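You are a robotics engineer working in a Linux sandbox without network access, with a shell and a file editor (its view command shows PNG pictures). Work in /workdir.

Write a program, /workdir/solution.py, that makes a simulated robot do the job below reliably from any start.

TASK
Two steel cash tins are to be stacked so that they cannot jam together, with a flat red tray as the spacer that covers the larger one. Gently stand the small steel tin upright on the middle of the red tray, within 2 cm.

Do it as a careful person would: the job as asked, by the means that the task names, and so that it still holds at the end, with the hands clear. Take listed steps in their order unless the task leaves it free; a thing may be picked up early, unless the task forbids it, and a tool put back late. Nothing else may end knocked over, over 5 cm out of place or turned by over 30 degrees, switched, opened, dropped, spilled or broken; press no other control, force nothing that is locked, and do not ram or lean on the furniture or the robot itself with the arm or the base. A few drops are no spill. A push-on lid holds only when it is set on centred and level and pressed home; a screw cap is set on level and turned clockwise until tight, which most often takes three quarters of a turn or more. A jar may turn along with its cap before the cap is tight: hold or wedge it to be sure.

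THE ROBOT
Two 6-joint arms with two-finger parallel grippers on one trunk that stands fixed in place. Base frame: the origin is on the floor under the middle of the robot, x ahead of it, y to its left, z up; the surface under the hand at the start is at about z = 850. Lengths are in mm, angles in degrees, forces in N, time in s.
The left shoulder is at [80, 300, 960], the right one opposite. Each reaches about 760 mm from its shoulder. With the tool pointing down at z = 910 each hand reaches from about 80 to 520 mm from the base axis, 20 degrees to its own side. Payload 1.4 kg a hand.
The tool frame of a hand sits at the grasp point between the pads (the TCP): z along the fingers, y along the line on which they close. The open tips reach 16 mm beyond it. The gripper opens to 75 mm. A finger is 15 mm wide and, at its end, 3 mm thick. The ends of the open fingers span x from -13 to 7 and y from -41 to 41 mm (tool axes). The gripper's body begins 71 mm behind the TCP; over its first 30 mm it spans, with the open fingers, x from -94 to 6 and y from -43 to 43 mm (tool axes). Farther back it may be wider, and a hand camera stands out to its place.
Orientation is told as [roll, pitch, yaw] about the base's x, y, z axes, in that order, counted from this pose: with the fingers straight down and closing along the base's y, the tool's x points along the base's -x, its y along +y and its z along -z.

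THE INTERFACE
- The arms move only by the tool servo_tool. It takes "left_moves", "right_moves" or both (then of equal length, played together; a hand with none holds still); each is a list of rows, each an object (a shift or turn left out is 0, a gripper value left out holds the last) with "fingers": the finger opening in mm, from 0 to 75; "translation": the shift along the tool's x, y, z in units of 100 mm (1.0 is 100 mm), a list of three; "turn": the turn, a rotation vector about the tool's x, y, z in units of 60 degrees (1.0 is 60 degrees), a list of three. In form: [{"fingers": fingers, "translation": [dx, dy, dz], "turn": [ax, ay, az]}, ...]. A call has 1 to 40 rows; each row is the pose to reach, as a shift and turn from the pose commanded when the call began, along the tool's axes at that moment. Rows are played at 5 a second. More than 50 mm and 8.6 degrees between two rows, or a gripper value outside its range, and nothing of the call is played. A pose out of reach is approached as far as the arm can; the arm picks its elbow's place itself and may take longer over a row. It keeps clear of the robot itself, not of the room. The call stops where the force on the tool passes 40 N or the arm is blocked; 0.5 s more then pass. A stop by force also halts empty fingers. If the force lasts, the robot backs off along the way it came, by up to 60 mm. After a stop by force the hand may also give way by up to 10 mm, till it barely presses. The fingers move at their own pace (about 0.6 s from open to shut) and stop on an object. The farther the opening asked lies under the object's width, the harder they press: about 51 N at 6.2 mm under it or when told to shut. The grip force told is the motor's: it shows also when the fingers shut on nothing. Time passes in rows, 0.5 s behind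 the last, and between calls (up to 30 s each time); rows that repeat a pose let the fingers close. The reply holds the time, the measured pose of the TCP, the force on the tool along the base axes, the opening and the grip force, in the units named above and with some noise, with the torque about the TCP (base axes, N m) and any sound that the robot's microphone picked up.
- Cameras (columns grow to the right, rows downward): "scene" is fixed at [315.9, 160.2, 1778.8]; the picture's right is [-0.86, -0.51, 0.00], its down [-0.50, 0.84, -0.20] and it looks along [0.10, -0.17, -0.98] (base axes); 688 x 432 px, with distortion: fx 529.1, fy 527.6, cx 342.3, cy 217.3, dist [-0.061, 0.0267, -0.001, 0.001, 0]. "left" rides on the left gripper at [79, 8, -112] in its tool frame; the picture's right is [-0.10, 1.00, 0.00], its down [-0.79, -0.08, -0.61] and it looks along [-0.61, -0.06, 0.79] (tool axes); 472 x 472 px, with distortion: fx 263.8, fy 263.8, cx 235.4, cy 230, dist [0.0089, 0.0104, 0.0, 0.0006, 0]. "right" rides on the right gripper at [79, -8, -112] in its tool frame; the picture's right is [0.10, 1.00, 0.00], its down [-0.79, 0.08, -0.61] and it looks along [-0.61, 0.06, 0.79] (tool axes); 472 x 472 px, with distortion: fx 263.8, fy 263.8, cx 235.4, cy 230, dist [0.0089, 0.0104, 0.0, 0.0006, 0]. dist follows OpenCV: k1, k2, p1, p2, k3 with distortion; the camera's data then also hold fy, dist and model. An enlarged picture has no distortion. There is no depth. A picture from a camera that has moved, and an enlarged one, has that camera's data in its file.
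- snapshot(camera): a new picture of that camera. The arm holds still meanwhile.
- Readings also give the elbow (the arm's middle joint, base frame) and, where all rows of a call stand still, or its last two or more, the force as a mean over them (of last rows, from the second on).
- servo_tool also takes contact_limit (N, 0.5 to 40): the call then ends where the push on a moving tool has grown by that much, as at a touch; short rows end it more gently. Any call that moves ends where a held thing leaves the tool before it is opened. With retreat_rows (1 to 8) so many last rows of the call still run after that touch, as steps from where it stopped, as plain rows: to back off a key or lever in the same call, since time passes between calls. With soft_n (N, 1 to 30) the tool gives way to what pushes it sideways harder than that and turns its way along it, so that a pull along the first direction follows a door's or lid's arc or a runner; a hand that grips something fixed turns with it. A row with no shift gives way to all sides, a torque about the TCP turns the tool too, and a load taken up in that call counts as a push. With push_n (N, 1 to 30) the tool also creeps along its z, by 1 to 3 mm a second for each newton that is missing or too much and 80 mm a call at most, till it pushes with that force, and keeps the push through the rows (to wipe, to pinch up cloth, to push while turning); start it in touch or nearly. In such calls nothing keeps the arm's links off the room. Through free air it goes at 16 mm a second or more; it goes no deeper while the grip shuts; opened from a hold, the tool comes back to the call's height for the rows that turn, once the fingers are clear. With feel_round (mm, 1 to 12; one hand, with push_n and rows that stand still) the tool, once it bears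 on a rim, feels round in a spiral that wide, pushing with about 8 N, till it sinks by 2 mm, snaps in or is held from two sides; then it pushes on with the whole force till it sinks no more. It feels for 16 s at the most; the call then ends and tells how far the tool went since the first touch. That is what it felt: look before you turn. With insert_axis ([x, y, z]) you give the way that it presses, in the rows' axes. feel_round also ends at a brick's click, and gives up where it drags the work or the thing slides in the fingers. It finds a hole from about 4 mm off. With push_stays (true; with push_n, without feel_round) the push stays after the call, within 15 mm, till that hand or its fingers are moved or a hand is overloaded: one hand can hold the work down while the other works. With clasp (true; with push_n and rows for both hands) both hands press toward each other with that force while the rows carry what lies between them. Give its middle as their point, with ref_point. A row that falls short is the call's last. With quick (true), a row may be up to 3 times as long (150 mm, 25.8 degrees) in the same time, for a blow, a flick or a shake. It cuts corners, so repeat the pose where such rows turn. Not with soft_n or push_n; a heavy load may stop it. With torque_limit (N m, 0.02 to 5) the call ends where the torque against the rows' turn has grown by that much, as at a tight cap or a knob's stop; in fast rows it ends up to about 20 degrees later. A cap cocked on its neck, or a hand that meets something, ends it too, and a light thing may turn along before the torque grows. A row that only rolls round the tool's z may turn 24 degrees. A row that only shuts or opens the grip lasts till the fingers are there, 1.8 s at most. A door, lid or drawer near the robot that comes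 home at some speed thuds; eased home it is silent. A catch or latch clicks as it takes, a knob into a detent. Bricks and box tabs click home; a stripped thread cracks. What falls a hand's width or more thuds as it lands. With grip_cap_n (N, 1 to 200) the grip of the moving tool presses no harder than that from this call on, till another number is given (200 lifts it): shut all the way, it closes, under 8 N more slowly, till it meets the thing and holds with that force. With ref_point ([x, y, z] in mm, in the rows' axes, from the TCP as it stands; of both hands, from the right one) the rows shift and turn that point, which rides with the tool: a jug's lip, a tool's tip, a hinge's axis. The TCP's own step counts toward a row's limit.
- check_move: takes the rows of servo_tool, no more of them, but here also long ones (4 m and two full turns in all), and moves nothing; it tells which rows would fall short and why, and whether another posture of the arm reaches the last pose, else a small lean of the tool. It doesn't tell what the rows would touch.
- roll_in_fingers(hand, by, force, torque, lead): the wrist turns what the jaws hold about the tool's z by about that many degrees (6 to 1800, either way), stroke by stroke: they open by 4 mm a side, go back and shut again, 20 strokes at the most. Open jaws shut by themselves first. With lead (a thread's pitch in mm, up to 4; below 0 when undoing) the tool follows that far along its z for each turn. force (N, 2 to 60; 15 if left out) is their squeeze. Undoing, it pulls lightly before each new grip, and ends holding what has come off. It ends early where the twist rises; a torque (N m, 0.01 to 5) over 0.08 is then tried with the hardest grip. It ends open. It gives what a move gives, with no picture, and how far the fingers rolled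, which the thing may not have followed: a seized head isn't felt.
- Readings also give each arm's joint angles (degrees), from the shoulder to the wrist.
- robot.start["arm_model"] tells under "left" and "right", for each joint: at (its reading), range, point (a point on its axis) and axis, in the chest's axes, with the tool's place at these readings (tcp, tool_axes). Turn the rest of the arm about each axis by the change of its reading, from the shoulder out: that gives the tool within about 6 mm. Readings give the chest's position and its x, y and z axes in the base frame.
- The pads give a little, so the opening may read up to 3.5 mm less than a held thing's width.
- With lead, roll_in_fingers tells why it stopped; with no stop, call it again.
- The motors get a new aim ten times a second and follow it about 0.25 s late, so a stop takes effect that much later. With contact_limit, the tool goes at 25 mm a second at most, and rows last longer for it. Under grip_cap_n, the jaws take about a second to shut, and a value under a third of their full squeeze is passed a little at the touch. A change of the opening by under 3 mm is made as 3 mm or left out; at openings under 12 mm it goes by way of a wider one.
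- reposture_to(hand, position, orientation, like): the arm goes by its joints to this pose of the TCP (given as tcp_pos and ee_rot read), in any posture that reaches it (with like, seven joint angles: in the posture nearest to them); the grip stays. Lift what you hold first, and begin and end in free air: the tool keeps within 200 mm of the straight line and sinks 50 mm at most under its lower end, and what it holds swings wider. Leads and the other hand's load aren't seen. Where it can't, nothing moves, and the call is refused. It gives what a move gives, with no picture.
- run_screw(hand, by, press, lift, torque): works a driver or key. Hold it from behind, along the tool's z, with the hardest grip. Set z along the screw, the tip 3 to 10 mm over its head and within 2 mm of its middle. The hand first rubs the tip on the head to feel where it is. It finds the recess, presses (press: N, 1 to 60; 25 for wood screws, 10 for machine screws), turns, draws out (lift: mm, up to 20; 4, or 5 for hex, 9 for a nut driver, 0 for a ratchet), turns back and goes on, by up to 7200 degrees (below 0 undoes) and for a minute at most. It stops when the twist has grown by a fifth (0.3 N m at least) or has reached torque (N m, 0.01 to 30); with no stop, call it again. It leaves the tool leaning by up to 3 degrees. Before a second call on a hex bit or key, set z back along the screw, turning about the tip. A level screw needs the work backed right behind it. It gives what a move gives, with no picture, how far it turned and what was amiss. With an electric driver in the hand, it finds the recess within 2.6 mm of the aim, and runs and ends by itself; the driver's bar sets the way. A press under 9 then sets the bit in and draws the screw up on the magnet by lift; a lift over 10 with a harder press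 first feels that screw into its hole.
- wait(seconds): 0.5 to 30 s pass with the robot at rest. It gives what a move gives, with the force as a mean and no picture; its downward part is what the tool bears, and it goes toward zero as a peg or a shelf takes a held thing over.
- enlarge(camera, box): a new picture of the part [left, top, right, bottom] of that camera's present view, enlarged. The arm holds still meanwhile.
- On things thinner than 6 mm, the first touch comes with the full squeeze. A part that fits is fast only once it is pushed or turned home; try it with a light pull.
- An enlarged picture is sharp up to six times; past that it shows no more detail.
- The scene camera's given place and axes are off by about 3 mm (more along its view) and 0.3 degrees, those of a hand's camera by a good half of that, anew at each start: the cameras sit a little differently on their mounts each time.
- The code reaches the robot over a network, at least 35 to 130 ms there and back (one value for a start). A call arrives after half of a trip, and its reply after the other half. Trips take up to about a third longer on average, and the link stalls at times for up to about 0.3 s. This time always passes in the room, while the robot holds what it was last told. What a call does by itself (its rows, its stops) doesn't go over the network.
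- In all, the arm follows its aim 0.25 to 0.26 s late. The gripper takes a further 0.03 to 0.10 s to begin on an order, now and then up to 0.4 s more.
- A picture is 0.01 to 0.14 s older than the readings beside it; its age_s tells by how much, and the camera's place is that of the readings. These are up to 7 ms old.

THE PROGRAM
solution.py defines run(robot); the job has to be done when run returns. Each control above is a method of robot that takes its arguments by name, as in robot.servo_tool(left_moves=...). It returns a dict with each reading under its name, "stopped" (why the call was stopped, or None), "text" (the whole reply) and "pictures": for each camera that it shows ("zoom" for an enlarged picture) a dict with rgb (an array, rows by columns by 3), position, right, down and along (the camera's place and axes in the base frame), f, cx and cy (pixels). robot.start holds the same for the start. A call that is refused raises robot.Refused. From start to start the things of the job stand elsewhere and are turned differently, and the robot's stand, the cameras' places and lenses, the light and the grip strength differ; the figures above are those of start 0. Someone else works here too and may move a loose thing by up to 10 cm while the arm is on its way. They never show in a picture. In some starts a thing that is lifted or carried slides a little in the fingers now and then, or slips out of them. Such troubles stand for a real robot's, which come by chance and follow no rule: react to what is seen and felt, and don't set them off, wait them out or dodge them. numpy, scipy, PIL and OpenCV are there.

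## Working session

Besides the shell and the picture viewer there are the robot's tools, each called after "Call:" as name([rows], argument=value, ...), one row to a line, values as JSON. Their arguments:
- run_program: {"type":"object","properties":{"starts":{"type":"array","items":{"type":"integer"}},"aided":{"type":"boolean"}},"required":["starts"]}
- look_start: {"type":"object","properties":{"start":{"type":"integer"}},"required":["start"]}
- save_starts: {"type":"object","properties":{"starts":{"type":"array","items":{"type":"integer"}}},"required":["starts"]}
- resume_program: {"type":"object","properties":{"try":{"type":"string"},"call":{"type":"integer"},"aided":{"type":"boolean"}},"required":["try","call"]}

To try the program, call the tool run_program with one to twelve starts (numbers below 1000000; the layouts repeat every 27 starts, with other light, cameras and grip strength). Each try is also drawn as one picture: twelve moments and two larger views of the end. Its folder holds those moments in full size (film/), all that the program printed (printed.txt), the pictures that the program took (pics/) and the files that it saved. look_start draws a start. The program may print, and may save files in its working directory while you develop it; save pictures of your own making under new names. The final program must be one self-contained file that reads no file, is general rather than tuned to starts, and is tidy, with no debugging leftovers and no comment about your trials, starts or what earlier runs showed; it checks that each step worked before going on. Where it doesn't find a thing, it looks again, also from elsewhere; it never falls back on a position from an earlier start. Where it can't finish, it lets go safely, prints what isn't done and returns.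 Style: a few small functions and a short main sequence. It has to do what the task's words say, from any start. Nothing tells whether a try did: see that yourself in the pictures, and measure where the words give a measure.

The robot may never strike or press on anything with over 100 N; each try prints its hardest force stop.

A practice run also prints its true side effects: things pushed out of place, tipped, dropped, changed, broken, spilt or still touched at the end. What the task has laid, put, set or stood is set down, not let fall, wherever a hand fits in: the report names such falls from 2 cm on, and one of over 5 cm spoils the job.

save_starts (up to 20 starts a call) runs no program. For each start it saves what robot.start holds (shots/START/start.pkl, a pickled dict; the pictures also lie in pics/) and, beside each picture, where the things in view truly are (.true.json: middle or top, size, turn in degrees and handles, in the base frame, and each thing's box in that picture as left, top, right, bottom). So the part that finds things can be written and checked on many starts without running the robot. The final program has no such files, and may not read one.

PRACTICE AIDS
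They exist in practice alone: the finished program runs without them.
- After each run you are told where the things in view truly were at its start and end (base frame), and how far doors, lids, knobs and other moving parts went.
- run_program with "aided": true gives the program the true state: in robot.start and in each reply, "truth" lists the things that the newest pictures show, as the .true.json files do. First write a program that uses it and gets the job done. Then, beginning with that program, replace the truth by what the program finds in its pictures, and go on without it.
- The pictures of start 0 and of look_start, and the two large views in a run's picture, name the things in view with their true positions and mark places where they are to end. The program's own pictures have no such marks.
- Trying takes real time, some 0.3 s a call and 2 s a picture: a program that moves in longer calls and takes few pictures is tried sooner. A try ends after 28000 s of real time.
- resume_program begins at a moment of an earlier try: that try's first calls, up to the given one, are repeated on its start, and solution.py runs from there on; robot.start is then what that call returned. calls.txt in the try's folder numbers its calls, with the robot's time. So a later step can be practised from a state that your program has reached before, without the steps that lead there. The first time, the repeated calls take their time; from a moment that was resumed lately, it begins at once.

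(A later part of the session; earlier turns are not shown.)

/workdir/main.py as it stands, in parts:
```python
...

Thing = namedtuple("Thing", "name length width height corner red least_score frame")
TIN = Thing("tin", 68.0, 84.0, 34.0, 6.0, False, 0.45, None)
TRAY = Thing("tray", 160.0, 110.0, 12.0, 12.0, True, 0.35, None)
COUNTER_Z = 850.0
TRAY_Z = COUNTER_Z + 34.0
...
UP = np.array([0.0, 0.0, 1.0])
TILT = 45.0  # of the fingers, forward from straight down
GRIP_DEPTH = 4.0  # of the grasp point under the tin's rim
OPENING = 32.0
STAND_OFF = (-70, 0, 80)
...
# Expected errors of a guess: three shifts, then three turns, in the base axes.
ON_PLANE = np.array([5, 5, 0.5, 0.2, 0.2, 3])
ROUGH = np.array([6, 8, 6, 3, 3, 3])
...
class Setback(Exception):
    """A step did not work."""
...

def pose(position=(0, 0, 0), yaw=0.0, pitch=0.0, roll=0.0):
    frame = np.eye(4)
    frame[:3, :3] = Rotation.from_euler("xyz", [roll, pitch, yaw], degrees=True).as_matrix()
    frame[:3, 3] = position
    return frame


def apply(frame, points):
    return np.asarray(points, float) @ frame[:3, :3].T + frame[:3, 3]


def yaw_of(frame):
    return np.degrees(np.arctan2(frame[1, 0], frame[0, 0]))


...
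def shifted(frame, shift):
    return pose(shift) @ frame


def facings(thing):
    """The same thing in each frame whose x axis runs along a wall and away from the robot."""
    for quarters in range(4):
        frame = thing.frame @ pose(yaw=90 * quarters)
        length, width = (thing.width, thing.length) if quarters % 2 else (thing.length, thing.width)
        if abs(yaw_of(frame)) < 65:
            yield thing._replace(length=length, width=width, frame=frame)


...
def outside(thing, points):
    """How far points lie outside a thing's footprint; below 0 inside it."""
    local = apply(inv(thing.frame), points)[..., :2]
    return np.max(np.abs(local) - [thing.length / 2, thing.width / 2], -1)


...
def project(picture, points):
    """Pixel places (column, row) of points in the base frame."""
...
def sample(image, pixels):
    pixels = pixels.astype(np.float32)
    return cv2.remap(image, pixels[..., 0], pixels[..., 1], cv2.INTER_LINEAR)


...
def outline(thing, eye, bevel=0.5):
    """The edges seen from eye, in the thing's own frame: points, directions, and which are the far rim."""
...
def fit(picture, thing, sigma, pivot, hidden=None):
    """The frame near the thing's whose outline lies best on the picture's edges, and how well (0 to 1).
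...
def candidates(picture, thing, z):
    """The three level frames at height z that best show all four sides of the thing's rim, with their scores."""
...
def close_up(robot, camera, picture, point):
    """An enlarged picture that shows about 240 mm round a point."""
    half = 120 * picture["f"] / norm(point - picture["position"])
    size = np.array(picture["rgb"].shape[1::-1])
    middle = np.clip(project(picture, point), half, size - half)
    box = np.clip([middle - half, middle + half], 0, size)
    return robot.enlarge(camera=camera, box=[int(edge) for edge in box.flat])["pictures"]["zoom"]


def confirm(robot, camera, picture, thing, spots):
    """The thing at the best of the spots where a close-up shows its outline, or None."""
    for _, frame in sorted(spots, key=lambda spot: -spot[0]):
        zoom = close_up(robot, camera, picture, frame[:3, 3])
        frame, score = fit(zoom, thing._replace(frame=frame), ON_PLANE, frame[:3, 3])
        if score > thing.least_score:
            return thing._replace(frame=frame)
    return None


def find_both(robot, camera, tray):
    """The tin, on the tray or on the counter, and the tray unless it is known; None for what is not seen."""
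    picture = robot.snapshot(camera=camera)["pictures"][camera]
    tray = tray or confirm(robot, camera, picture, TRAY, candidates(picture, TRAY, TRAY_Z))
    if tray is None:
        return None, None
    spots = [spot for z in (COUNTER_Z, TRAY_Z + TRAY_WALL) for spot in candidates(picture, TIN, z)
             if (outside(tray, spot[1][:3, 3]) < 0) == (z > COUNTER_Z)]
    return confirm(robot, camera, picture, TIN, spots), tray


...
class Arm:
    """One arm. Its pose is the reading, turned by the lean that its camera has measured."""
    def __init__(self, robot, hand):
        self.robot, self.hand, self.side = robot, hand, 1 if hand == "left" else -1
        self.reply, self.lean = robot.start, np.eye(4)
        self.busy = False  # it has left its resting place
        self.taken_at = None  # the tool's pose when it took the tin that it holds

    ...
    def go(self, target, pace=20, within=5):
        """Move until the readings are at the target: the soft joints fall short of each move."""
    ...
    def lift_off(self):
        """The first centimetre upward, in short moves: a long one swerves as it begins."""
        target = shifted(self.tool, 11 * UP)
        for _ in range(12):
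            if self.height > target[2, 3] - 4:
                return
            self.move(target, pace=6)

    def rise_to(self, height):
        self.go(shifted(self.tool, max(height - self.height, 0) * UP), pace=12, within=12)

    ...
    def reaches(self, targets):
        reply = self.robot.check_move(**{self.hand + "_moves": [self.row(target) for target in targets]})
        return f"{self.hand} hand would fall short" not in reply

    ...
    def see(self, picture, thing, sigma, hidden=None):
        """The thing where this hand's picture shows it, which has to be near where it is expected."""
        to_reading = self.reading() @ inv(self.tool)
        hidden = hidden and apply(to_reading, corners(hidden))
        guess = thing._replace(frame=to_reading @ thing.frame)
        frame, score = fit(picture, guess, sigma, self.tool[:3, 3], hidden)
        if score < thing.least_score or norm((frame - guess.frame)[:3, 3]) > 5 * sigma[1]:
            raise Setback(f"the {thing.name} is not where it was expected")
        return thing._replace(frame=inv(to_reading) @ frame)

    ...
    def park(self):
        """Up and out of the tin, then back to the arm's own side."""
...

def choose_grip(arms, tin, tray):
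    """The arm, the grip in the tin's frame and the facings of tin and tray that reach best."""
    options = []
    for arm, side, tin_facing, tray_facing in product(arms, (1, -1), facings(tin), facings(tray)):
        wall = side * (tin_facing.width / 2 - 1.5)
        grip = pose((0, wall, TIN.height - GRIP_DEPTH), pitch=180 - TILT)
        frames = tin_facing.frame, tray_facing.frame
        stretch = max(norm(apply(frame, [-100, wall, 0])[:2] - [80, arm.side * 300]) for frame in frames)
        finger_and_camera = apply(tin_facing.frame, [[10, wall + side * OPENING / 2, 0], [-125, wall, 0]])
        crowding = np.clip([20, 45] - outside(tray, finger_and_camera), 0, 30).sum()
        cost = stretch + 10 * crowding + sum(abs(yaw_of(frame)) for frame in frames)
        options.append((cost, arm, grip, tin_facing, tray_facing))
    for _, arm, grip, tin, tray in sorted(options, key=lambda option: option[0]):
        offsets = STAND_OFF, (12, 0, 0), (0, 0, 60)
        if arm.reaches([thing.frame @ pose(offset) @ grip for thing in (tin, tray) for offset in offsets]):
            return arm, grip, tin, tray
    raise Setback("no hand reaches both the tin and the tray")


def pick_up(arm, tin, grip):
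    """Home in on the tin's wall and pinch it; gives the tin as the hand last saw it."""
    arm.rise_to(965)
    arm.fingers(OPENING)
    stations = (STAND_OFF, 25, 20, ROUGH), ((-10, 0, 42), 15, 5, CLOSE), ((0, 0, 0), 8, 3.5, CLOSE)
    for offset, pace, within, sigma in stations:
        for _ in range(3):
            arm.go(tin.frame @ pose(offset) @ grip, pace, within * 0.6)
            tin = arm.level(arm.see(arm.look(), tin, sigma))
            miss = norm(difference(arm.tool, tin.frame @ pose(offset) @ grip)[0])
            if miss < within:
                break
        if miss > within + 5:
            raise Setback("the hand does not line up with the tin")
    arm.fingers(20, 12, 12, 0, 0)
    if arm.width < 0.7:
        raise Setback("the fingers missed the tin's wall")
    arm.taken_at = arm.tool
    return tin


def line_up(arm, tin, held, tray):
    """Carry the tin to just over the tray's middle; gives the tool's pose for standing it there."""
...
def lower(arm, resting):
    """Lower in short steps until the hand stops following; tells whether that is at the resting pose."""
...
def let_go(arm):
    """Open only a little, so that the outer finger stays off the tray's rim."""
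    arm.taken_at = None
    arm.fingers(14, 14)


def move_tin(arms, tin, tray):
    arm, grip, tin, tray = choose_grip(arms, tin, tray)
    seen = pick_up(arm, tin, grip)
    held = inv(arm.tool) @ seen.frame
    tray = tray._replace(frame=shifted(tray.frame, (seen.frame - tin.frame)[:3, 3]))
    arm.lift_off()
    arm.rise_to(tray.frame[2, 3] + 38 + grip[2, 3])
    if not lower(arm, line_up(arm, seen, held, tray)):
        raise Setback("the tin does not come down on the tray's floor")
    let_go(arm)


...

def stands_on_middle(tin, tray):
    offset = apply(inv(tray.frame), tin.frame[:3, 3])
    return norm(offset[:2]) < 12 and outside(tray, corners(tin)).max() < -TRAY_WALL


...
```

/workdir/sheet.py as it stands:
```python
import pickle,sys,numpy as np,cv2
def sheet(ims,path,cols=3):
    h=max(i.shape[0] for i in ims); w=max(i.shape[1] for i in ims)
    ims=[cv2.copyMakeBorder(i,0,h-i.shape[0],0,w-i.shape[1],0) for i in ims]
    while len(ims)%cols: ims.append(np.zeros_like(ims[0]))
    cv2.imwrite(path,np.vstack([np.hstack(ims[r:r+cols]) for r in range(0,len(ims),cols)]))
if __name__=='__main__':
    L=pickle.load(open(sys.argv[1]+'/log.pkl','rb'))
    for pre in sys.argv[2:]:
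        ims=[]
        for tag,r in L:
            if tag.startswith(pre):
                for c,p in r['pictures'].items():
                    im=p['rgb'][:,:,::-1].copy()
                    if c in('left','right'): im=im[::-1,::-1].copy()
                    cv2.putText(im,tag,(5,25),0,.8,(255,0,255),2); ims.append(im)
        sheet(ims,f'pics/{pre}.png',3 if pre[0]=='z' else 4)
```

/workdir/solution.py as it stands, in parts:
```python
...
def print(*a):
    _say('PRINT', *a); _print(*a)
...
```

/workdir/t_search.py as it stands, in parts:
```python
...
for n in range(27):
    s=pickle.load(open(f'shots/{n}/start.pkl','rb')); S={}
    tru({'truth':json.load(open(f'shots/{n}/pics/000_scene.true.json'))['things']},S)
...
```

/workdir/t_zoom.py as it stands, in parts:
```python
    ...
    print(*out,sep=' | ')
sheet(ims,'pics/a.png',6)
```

```bash
cd /workdir && ls runs/007_start17/film; cat > v3.py <<'E'
import pickle,sys,numpy as np,cv2
from main import *
from sheet import sheet
def pic(e):
    p,th,sig,piv,hid,fr,sc,n=e; th=Thing(*th); im=p['rgb'][:,:,::-1].copy()
    pts,_,_=outline(th,apply(inv(fr),p['position']))
    for u,v in project(p,apply(fr,pts)): cv2.circle(im,(int(round(u)),int(round(v))),1,(0,255,0),-1)
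    if im.shape[1]==472: im=im[::-1,::-1].copy()
    cv2.putText(im,'%s %.2f'%(th.name,sc),(5,25),0,.8,(255,0,255),2); return im
if __name__=='__main__':
    ims=[]
    for a in sys.argv[1:]:
        d,ks=a.split(':'); L=pickle.load(open(f'runs/{d}/log.pkl','rb'))
        ims+=[pic(L[k]) for k in (range(len(L)) if ks=='' else map(int,ks.split(',')))]
    sheet(ims,'pics/a.png',min(len(ims),4))
E
python v3.py 007_start18:0,-2 007_start9:1 007_start17:-1
```

```text
00_0s.png
01_0s.png
02_6s.png
03_12s.png
04_19s.png
05_24s.png
06_29s.png
07_35s.png
08_41s.png
09_47s.png
10_50s.png
11_52s.png
```

View /workdir/pics/a.png

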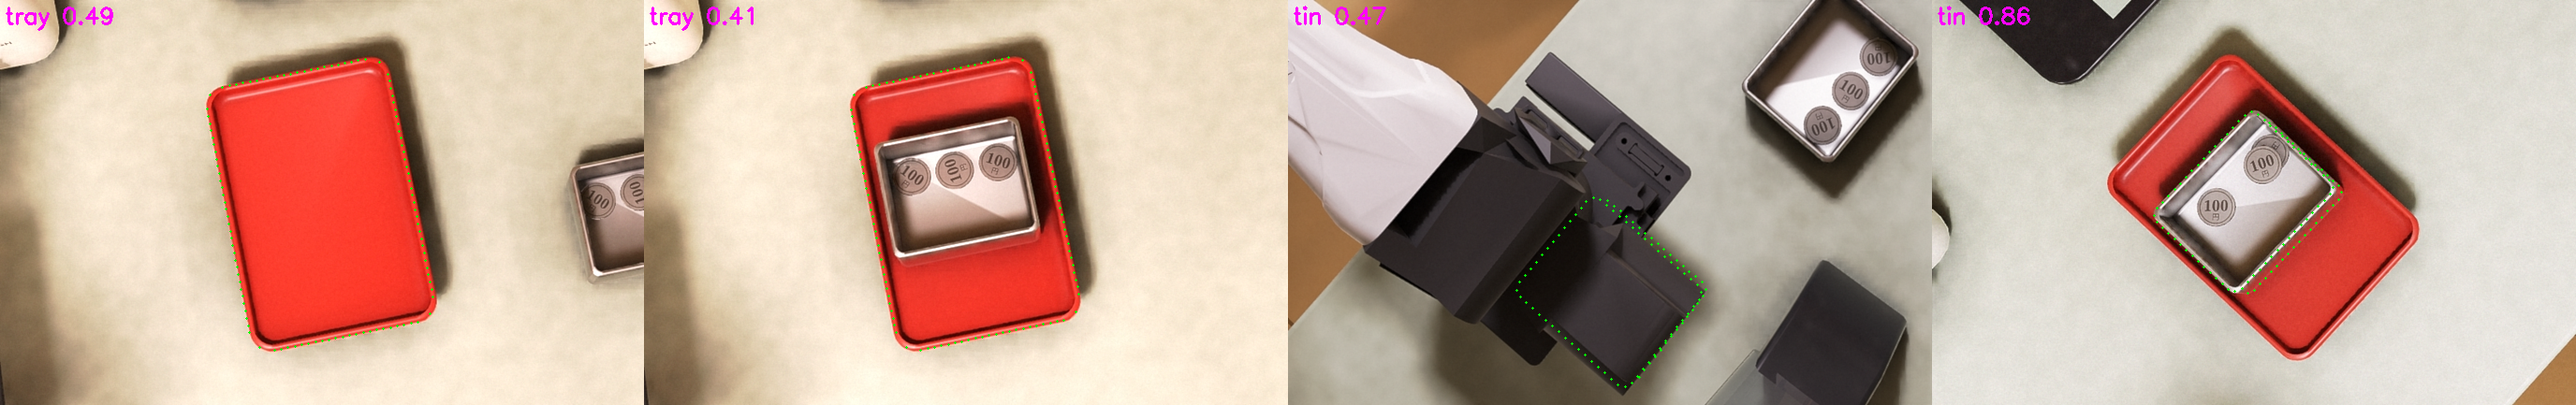

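View /workdir/runs/007_start17/film.png

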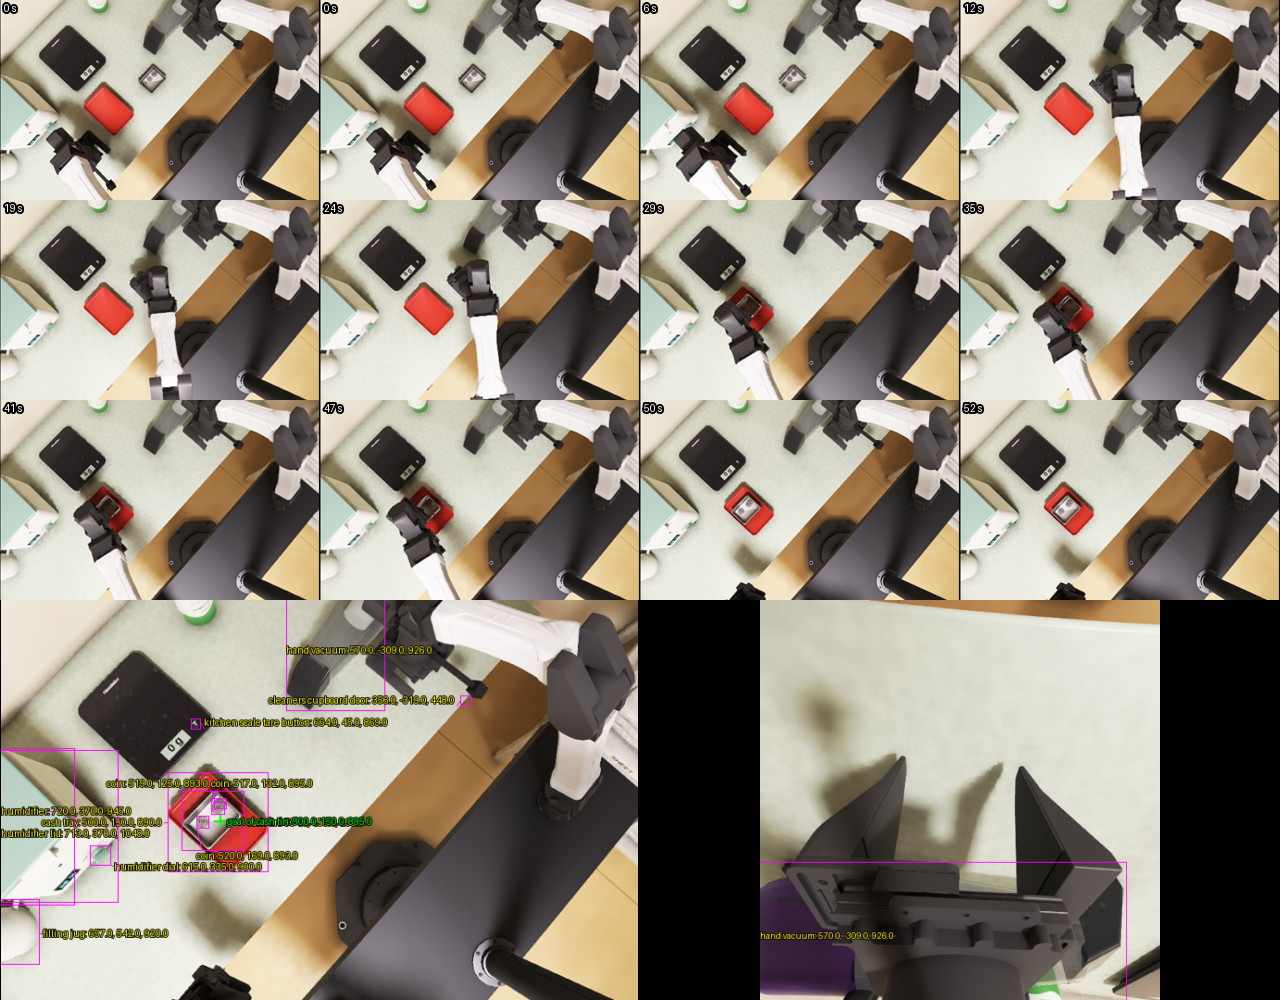

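```bash
cd /workdir && python - <<'E'
import cv2,glob,numpy as np,pickle,json
from sheet import sheet
from main import *
ims=[]
for n,c in((17,(504,153,900)),(19,(555,151,900))):
    p=pickle.load(open(f'shots/{n}/start.pkl','rb'))['pictures']['scene']
    u,v=project(p,np.array(c,float))
    for f in sorted(glob.glob(f'runs/007_start{n}/film/*'))[6:11]:
        im=cv2.imread(f); k=im.shape[1]/688
        cr=cv2.getRectSubPix(im,(int(80*k),int(80*k)),(u*k,v*k)); cr=np.uint8(255*(cr/255)**.6)
        cr=cv2.resize(cr,(300,300),interpolation=cv2.INTER_CUBIC); cv2.putText(cr,f[-10:],(5,25),0,.7,(255,0,255),2); ims.append(cr)
sheet(ims,'pics/a.png',5)
E
grep -A6 "fingers<pick_up l n 5" runs/007_start19/log.txt | cut -c1-140;  grep -B5 "fingers<pick_up l n 5" runs/007_start19/log.txt | cut -c1-140
```

```text
24 fingers<pick_up l n 5 d 0 r 0.0 [518.6, 9.7, 869.2] [1.2, -39.9, 2.9] F [-2  1  1] w 2.3 t 25.0 
25 move<lift_off l n 3 d 11 r 0.0 [516.4, 11.5, 872.5] [2.0, -39.1, 2.4] F [-4  2 -1] w 2.1 t 26.1 
26 move<lift_off l n 3 d 8 r 1.0 [517.3, 11.6, 874.5] [2.0, -39.2, 2.6] F [-2  1 -2] w 2.1 t 27.3 
27 move<lift_off l n 3 d 6 r 1.0 [518.6, 10.8, 875.9] [1.6, -39.5, 2.8] F [ 1 -2 -1] w 2.1 t 28.5 
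28 move<lift_off l n 2 d 4 r 0.5 [519.6, 9.9, 880.4] [1.0, -40.0, 3.1] F [ 2 -4 -2] w 2.1 t 29.5 
29 move<go<rise_to l n 7 d 61 r 0.0 [523.4, 10.1, 943.4] [0.6, -40.3, 3.5] F [-1  0 -4] w 2.1 t 31.5 
    go left [-3.8 -0.2 -1.9] [-0.1  0.3  0.3]
21 move<go<pick_up l n 2 d 4 r 0.5 [520.0, 7.6, 872.1] [0.7, -40.3, 3.0] F [-1  0  1] w 31.5 t 21.8 
22 move<go<pick_up l n 2 d 3 r 0.4 [518.4, 9.6, 869.0] [1.2, -39.8, 2.8] F [-4  3  0] w 31.5 t 22.8 
    go left [-0.1 -0.6  1.7] [ 0.1 -0.2 -0.1]
23 snapshot {'camera': 'left'} tin [510.0, -40.0, 867.0] y-90.0 t0 tray [550.0, 150.0, 890.0] y0.0 t0
    fit tin 0.63 [516.9 -30.6 840.2] [-0.5  4.5  3.1] moved [-1.5  0.6 -0.1]
24 fingers<pick_up l n 5 d 0 r 0.0 [518.6, 9.7, 869.2] [1.2, -39.9, 2.9] F [-2  1  1] w 2.3 t 25.0 
```

View /workdir/pics/a.png

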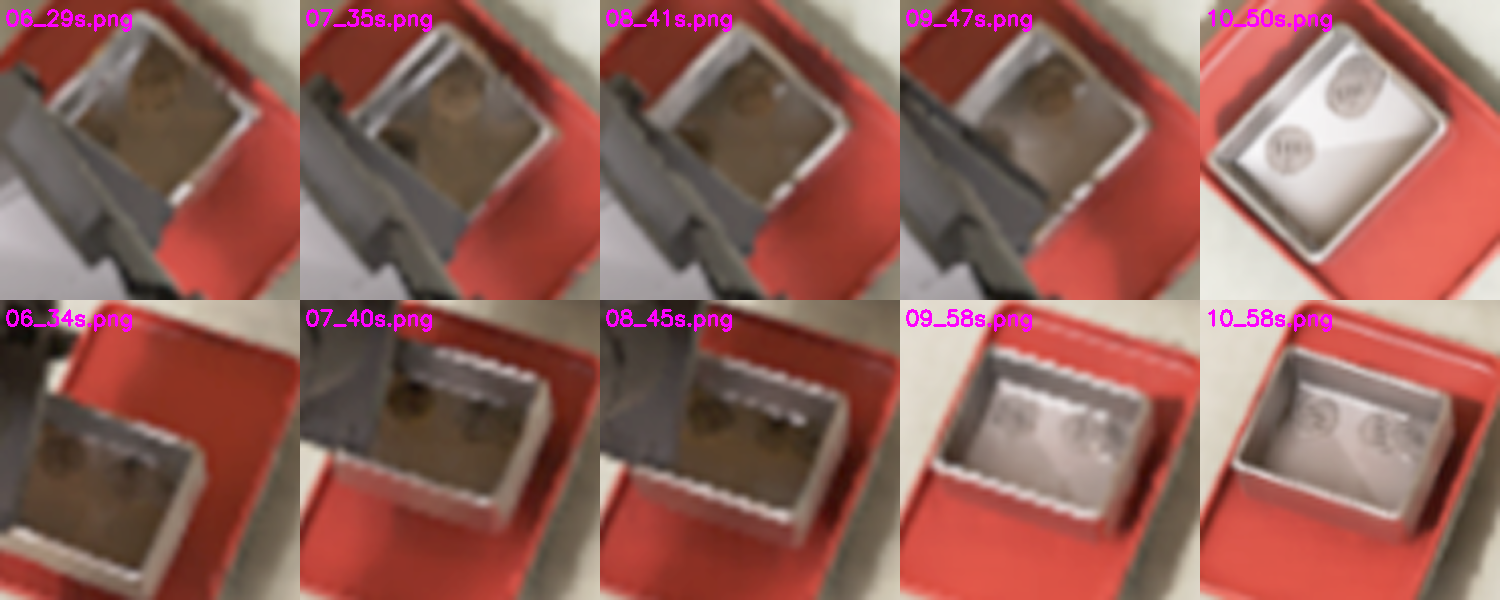

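```bash
cd /workdir && cat > exp.py <<'E'

def run(robot):
    np.set_printoptions(precision=1, suppress=True, linewidth=200)
    out=open('log.txt','w')
    arms=[Arm(robot,'left'),Arm(robot,'right')]; arm=arms[0]
    def state():
        T=robot.snapshot(camera='scene')['truth']
        t=[t for t in T if t['name']=='cash tin' and t['size'][0]<90][0]
        F=pose(np.array(t['centre'])-[0,0,17],t['yaw']+90)
        c=[apply(inv(F),t['centre']) for t in T if t['name']=='coin']
        return F,np.array(sorted(c,key=lambda p:p[1]))
    F,c=state(); plain=arm.fingers
    def fingers(*o):
        if o[-1]!=0: return plain(*o)
        if method=='A': plain(*o)
        if method=='B':
            robot.servo_tool(left_moves=[{'fingers':0}]*2,grip_cap_n=5)
            arm.reply=robot.servo_tool(left_moves=[{'fingers':0}]*2,grip_cap_n=200)
        if method=='C': plain(20,12,12,8,8,4.5,4.5,0,0)
    arm.fingers=fingers
    for roll in (0,3,-3,2):
      for method in 'ABC':
        grip=pose((0,40.5,30),roll=roll)@pose(pitch=135)
        try: pick_up(arm,TIN._replace(frame=F),grip)
        except Setback as e: print(e,file=out)
        w=arm.width,arm.reply['left_grasp_force']
        let_go(arm); arm.park()
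        F2,c2=state()
        print(method,roll,w,(F2-F)[:2,3],(c2-c).round(0).tolist() if len(c)==len(c2) else c2,file=out); F,c=F2,c2
    out.close()
E
cat main.py exp.py > solution.py
```

```text
(no output)
```

Call:
run_program(starts=[17,19], aided=true)

```text
start 17: the program ran to its end; ended at 342 s after 268 calls; force stops 0; side effects: none; picture: runs/008_start17/film.png
truly, at the start (base frame, mm): cash tin middle [460.0, -40.0, 867.0], turned -90.0 degrees; cash tray middle [500.0, 150.0, 890.0], turned 0.0 degrees; cash tin middle [500.0, 150.0, 867.0], turned -90.0 degrees; hand vacuum middle [570.0, -309.0, 926.0], turned -85.0 degrees; humidifier dial middle [615.0, 335.0, 900.0], turned to 0.0 degrees (shut 0.0, open 120.0); coin middle [476.0, -66.0, 855.0], turned -118.0 degrees; coin middle [476.0, -40.0, 855.0], turned 8.0 degrees; coin middle [476.0, -14.0, 855.0], turned -136.0 degrees; humidifier middle [720.0, 370.0, 945.0], turned -90.0 degrees; humidifier lid middle [713.0, 370.0, 1048.0], turned to -0.0 degrees (shut 0.0, open 100.0); filling jug middle [657.0, 542.0, 920.0], turned 110.0 degrees; kitchen scale tare button middle [664.0, 45.0, 869.0], slid to -0.0 (shut 0.0, open 2.0); kitchen scale middle [750.0, 100.0, 859.0], turned -90.0 degrees; cleaners cupboard door middle [356.0, -319.0, 448.0], turned to 0.0 degrees (shut 0.0, open 100.0)
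truly, at the end (base frame, mm): cash tin middle [469.0, -50.0, 867.0], turned -91.0 degrees; cash tray middle [500.0, 150.0, 890.0], turned 0.0 degrees; hand vacuum middle [570.0, -309.0, 926.0], turned -85.0 degrees; coin middle [472.0, -74.0, 856.0], turned -130.0 degrees; coin middle [480.0, -57.0, 855.0], turned -6.0 degrees; coin middle [485.0, -24.0, 855.0], turned -137.0 degrees; cash tin middle [500.0, 150.0, 867.0], turned -90.0 degrees; humidifier dial middle [615.0, 335.0, 900.0], turned to 0.0 degrees (shut 0.0, open 120.0); humidifier lid middle [713.0, 370.0, 1048.0], turned to -0.0 degrees (shut 0.0, open 100.0); filling jug middle [657.0, 542.0, 920.0], turned 110.0 degrees; humidifier middle [720.0, 370.0, 945.0], turned -90.0 degrees; kitchen scale tare button middle [664.0, 45.0, 869.0], slid to -0.0 (shut 0.0, open 2.0); room shampoo bottle middle [830.0, -250.0, 924.0], turned -90.0 degrees; cleaners cupboard door middle [356.0, -319.0, 448.0], turned to 0.0 degrees (shut 0.0, open 100.0)
truly, parts that move: humidifier dial turns from 0 (shut) to 120 (open) degrees: 0 at the start, 0 to 0 on the way, 0 at the end; humidifier lid turns from 0 (shut) to 100 (open) degrees: -0 at the start, -0 to -0 on the way, -0 at the end; kitchen scale tare button slides from 0 (shut) to 2 (open) mm: -0 at the start, -0 to -0 on the way, -0 at the end; cleaners cupboard door turns from 0 (shut) to 100 (open) degrees: 0 at the start, 0 to 0 on the way, 0 at the end

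start 19: the program ran to its end; ended at 417 s after 336 calls; force stops 0; side effects: none; picture: runs/008_start19/film.png
truly, at the start (base frame, mm): cash tin middle [510.0, -40.0, 867.0], turned -90.0 degrees; cash tray middle [550.0, 150.0, 890.0], turned 0.0 degrees; cash tin middle [550.0, 150.0, 867.0], turned -90.0 degrees; hand vacuum middle [620.0, -309.0, 926.0], turned -85.0 degrees; dusters drawer middle [530.0, 186.0, 695.0], slid to 0.0 (shut 0.0, open 336.0); coin middle [526.0, -66.0, 855.0], turned -118.0 degrees; humidifier dial middle [665.0, 335.0, 900.0], turned to 0.0 degrees (shut 0.0, open 120.0); hand vacuum power button middle [627.0, -389.0, 1002.0], slid to -0.0 (shut 0.0, open 2.0); coin middle [526.0, -40.0, 855.0], turned 8.0 degrees; coin middle [526.0, -14.0, 855.0], turned -136.0 degrees; humidifier middle [770.0, 370.0, 945.0], turned -90.0 degrees; filling jug middle [707.0, 542.0, 920.0], turned 110.0 degrees; humidifier lid middle [763.0, 370.0, 1048.0], turned to -0.0 degrees (shut 0.0, open 100.0); kitchen scale tare button middle [714.0, 45.0, 869.0], slid to -0.0 (shut 0.0, open 2.0); bin bags drawer middle [530.0, 186.0, 515.0], slid to 0.0 (shut 0.0, open 336.0); cleaners cupboard door middle [406.0, -319.0, 448.0], turned to 0.0 degrees (shut 0.0, open 100.0)
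truly, at the end (base frame, mm): cash tin middle [523.0, -58.0, 867.0], turned -88.0 degrees; cash tray middle [550.0, 150.0, 890.0], turned 0.0 degrees; hand vacuum middle [620.0, -309.0, 926.0], turned -85.0 degrees; coin middle [533.0, -82.0, 855.0], turned -117.0 degrees; hand vacuum power button middle [627.0, -389.0, 1002.0], slid to -0.0 (shut 0.0, open 2.0); coin middle [537.0, -60.0, 855.0], turned 5.0 degrees; coin middle [536.0, -31.0, 855.0], turned -136.0 degrees; cash tin middle [550.0, 150.0, 867.0], turned -90.0 degrees; humidifier dial middle [665.0, 335.0, 900.0], turned to 0.0 degrees (shut 0.0, open 120.0); dusters drawer middle [530.0, 186.0, 695.0], slid to 0.0 (shut 0.0, open 336.0); cleaners cupboard door middle [406.0, -319.0, 448.0], turned to 0.0 degrees (shut 0.0, open 100.0)
truly, parts that move: dusters drawer slides from 0 (shut) to 336 (open) mm: 0 at the start, 0 to 0 on the way, 0 at the end; humidifier dial turns from 0 (shut) to 120 (open) degrees: 0 at the start, 0 to 0 on the way, 0 at the end; hand vacuum power button slides from 0 (shut) to 2 (open) mm: -0 at the start, -0 to -0 on the way, -0 at the end; humidifier lid turns from 0 (shut) to 100 (open) degrees: -0 at the start, -0 to -0 on the way, -0 at the end; kitchen scale tare button slides from 0 (shut) to 2 (open) mm: -0 at the start, -0 to -0 on the way, -0 at the end; bin bags drawer slides from 0 (shut) to 336 (open) mm: 0 at the start, 0 to 0 on the way, 0 at the end; cleaners cupboard door turns from 0 (shut) to 100 (open) degrees: 0 at the start, 0 to 0 on the way, 0 at the end
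```

```bash
cd /workdir && cat runs/008_start17/log.txt runs/008_start19/log.txt | sed 's/\.0//g'
```

```text
A 0 (2, 52.1) [2. 0.] [[-1, -1, 0], [-0, -1, 0], [-0, -1, 0]]
B 0 (2, 51.8) [ 0. -1.] [[0, 1, 0], [0, 0, 0], [-0, 1, 0]]
C 0 (2, 51.7) [0. 0.] [[1, -0, 0], [0, 1, 0], [0, -0, 0]]
A 3 (2.4, 51.7) [ 1. -1.] [[-1, 0, 0], [0, 0, 0], [0, 0, 0]]
B 3 (2.4, 51.8) [ 1. -1.] [[0, -1, 0], [-0, -1, 0], [-0, -1, 0]]
C 3 (2.4, 51.8) [ 3. -2.] [[-1, 0, 0], [-1, 0, 0], [-0, 0, 0]]
A -3 (2, 51.8) [ 0. -2.] [[2, -1, 0], [1, -0, 0], [0, -0, 0]]
B -3 (2.4, 28.1) [ 1. -2.] [[0, -1, 0], [0, 0, 0], [1, 1, 0]]
C -3 (2, 51.6) [0. 0.] [[-14, 5, 1], [-5, -8, 0], [-1, -2, 0]]
A 2 (2.4, 52.4) [ 1. -2.] [[-1, 1, 0], [0, 1, 0], [-0, 1, 0]]
B 2 (2.4, 28.7) [0. 2.] [[0, -2, 0], [0, -1, 0], [-0, -1, 0]]
C 2 (2.4, 51.9) [ 0. -1.] [[1, 0, 0], [0, 0, 0], [1, 0, 0]]
A 0 (2.3, 52.3) [ 1. -2.] [[-0, -0, 0], [-0, -0, 0], [-1, 1, 0]]
B 0 (2.1, 52.2) [2. 0.] [[-0, -0, 0], [-1, -0, 0], [0, -0, 0]]
C 0 (2.1, 52) [0. 1.] [[-1, 0, 0], [0, 0, 0], [-1, 0, 0]]
A 3 (2.3, 51.6) [ 3. -5.] [[1, 1, 0], [0, 1, 0], [-0, -2, 0]]
B 3 (2.5, 26.2) [0. 1.] [[-0, -1, 0], [1, -1, 0], [-0, 0, 0]]
C 3 (2.3, 52.3) [ 4. -3.] [[-1, -0, 0], [-1, 1, 0], [-1, -0, 0]]
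A -3 (2.1, 51.8) [ 0. -2.] [[3, -1, 0], [1, -1, 0], [0, 1, 0]]
B -3 (2.1, 51.9) [0. 0.] [[-5, 0, 0], [-1, -2, 0], [0, 0, 0]]
C -3 (2.1, 51.4) [-1. -1.] [[-1, 1, 0], [-0, -2, 0], [1, 0, 0]]
A 2 (2.3, 51.8) [ 3. -6.] [[-0, 2, 0], [-1, 2, 0], [-1, 1, 0]]
B 2 (2.3, 51.4) [1. 0.] [[-1, -1, 0], [-1, -1, 0], [-0, 0, 0]]
C 2 (2.3, 52.1) [ 0. -1.] [[0, 1, 0], [1, 1, 0], [-0, -0, 0]]
```

```bash
cd /workdir && cat > t_feat.py <<'E'
import pickle,glob,numpy as np,cv2
from main import *
pos=[];neg=[];tr=[]
SS=np.array([5,5,6,.2,.2,3])
for d in sorted(glob.glob('runs/007_*')):
    L=pickle.load(open(d+'/log.pkl','rb')); T=open(d+'/log.txt').read().split('\n')
    for p,th,sig,piv,hid,fr,sc,n in L:
        th=Thing(*th)
        if p['rgb'].shape[1]==472: continue
        fr,sc=fit(p,th,SS,piv)
        if th.red: tr.append((sc,fr[2,3]-884)); continue
        x,y=np.meshgrid(np.linspace(-28,28,30),np.linspace(-36,36,30))
        g=p['rgb'].mean(2).astype(np.float32)
        v=sample(g,project(p,apply(fr,np.dstack([x,y,x*0+34]))))
        (neg if 'NEG' in T[n-2] else pos).append((sc,np.percentile(v,75)/np.median(g),fr[2,3]-th.frame[2,3]))
np.set_printoptions(precision=2,suppress=True,linewidth=220)
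print(np.array(pos).T);print(np.array(neg).T);print(np.array(tr).T)
E
python t_feat.py
```

```text
[[ 0.86  0.88  0.71  0.84  0.86  0.87  0.81  0.77  0.83  0.71  0.8   0.79  0.89  0.82  0.84  0.77  0.71  0.81  0.87  0.79  0.79  0.78  0.87  0.93]
 [ 0.91  0.81  0.9   0.92  0.9   0.98  0.84  0.93  0.77  0.7   0.75  0.77  0.87  0.97  1.1   1.01  0.75  0.74  0.84  0.78  0.96  0.77  1.21  1.12]
 [ 2.42  0.46 -2.47  2.21 -5.02 -1.2  -1.49 -2.46  0.32 -3.74 -1.35  0.53 -2.35  4.75 -1.02  0.17 -8.26  2.39 -0.61 -2.35  1.23 -0.13 -1.29  1.56]]
[[ 0.3   0.23  0.26  0.22  0.4   0.24  0.28  0.32  0.25  0.26  0.26  0.29  0.31  0.35  0.34  0.29  0.26  0.22  0.21  0.24  0.21  0.24  0.49  0.41]
 [ 1.44  0.77  0.66  1.58  0.25  0.46  0.72  0.51  0.26  0.24  0.71  0.42  0.75  0.55  0.32  0.17  0.38  0.74  0.28  1.04  0.16  1.13  0.46  0.39]
 [-3.51 -1.39 -3.87  2.37  5.   -7.8   1.36 -9.32  1.86 -9.38  0.69 -5.48  0.51 11.35 -5.43 10.32  3.83 -3.7   1.56 -1.75  2.29 -1.58  2.46 19.94]]
[[ 0.89  0.92  0.83  0.85  0.82  0.85  0.75  0.78  0.9   0.91  0.83  0.81  0.83  0.82  0.87  0.87  0.89  0.9   0.91  0.91  0.87  0.76  0.92  0.94]
 [ 2.57  2.34  6.46  4.65  1.03  0.78  9.23 10.4  -2.2  -1.81  3.56  4.09  5.86  5.51 -1.39 -1.18  2.35  2.2  -2.91 -3.34  1.4   2.46  1.47  1.84]]
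```

```bash
cd /workdir && python - <<'E'
s=open('main.py').read()
s=s.replace('"name length width height corner red least_score frame"','"name length width height corner red frame"').replace('6.0, False, 0.45, None','6.0, False, None').replace('12.0, True, 0.35, None','12.0, True, None')
s=s.replace('if score < thing.least_score or','if score < 0.45 or')
s=s.replace('ON_PLANE = np.array([5, 5, 0.5, 0.2, 0.2, 3])','LEVEL = np.array([5, 5, 6, 0.2, 0.2, 3])')
a=s.index('def confirm('); b=s.index('def find_both(')
s=s[:a]+'''def confirm(robot, camera, picture, thing, spots):
    """The thing at that one of the likely spots where a close-up best shows its outline, or None."""
    found, best = None, 0.52
    for likeness, spot in spots:
        if likeness < 0.4 * max(likeness for likeness, _ in spots):
            continue
        zoom = close_up(robot, camera, picture, spot[:3, 3])
        frame, score = fit(zoom, thing._replace(frame=spot), LEVEL, spot[:3, 3])
        if score > best:
            ray = frame[:3, 3] - picture["position"]
            found, best = thing._replace(frame=shifted(frame, ray / ray[2] * (spot - frame)[2, 3])), score
    return found


'''+s[b:]
s=s.replace('TRAY, candidates(picture, TRAY, TRAY_Z))','TRAY, list(candidates(picture, TRAY, TRAY_Z)))')
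s=s.replace('abs(yaw_of(frame)) < 65','abs(yaw_of(frame)) < 70')
a=s.index('def choose_grip('); b=s.index('def pick_up(')
s=s[:a]+'''def choose_grip(arms, tin, goal, tray):
    """The arm, its grip in the tin's frame and the facings of tin and goal that reach best, or None."""
    options = []
    for arm, side, start, end in product(arms, (1, -1), facings(tin), facings(goal)):
        wall = side * (start.width / 2 - 1.5)
        finger = wall + side * (OPENING / 2 + 5)
        low_parts = apply(start.frame, [[20, finger, 0], [-25, finger, 0], [-135, wall, 0]])
        if start.frame[2, 3] < TRAY_Z and np.any(outside(tray, low_parts) < [8, 8, 30]):
            continue
        # The slight roll presses the tin's far side down; the other way the pinch would flick it up.
        grip = pose((0, wall, TIN.height - GRIP_DEPTH), roll=2 * side) @ pose(pitch=180 - TILT)
        frames = start.frame, end.frame
        stretch = max(norm(apply(frame, [-100, wall, 0])[:2] - [80, arm.side * 300]) for frame in frames)
        options.append((stretch + sum(abs(yaw_of(frame)) for frame in frames), arm, grip, start, end))
    for _, arm, grip, start, end in sorted(options, key=lambda option: option[0]):
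        offsets = STAND_OFF, (12, 0, 0), (0, 0, 60)
        if arm.reaches([thing.frame @ pose(offset) @ grip for thing in (start, end) for offset in offsets]):
            return arm, grip, start, end
    return None


'''+s[b:]
a=s.index('def move_tin('); b=s.index('def stands_on_middle(')
s=s[:a]+'''def put_on_tray(arm, grip, tin, tray):
    seen = pick_up(arm, tin, grip)
    held = inv(arm.tool) @ seen.frame
    tray = tray._replace(frame=shifted(tray.frame, (seen.frame - tin.frame)[:3, 3]))
    arm.lift_off()
    arm.rise_to(tray.frame[2, 3] + 38 + grip[2, 3])
    if not lower(arm, line_up(arm, seen, held, tray)):
        raise Setback("the tin does not come down on the tray's floor")
    let_go(arm)


def bring_closer(arm, grip, tin, spot):
    seen = pick_up(arm, tin, grip)
    arm.put_back_at = shifted(spot.frame, (seen.frame - tin.frame)[:3, 3]) @ inv(seen.frame) @ arm.tool


def move_tin(arms, tin, tray):
    """Onto the tray; if no hand reaches both, first to a spot on the counter between them."""
    if plan := choose_grip(arms, tin, tray, tray):
        return put_on_tray(*plan)
    away = (tin.frame - tray.frame)[:3, 3] * [1, 1, 0]
    place = tray.frame[:3, 3] + away * min(175 / norm(away), 1)
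    spot = tin._replace(frame=pose((place[0], place[1], tin.frame[2, 3]), yaw_of(tray.frame)))
    if plan := choose_grip(arms, tin, spot, tray):
        return bring_closer(*plan)
    raise Setback("no hand reaches the tin")


def clear(arm):
    """Set the tin down if the hand still holds it, and take the hand away."""
    if arm.put_back_at is not None:
        arm.lift_off()
        arm.rise_to(arm.put_back_at[2, 3] + 25)
        arm.go(shifted(arm.put_back_at, (arm.height - arm.put_back_at[2, 3]) * UP))
        lower(arm, arm.put_back_at)
        let_go(arm)
    if arm.busy:
        arm.park()


'''+s[b:]
s=s.replace('taken_at','put_back_at').replace("# the tool's pose when it took the tin that it holds","# while it holds the tin: the tool's pose for setting it down safely")
open('main.py','w').write(s)
E
cat main.py dev.py > solution.py && python -c "import solution"
```

```text
(no output)
```

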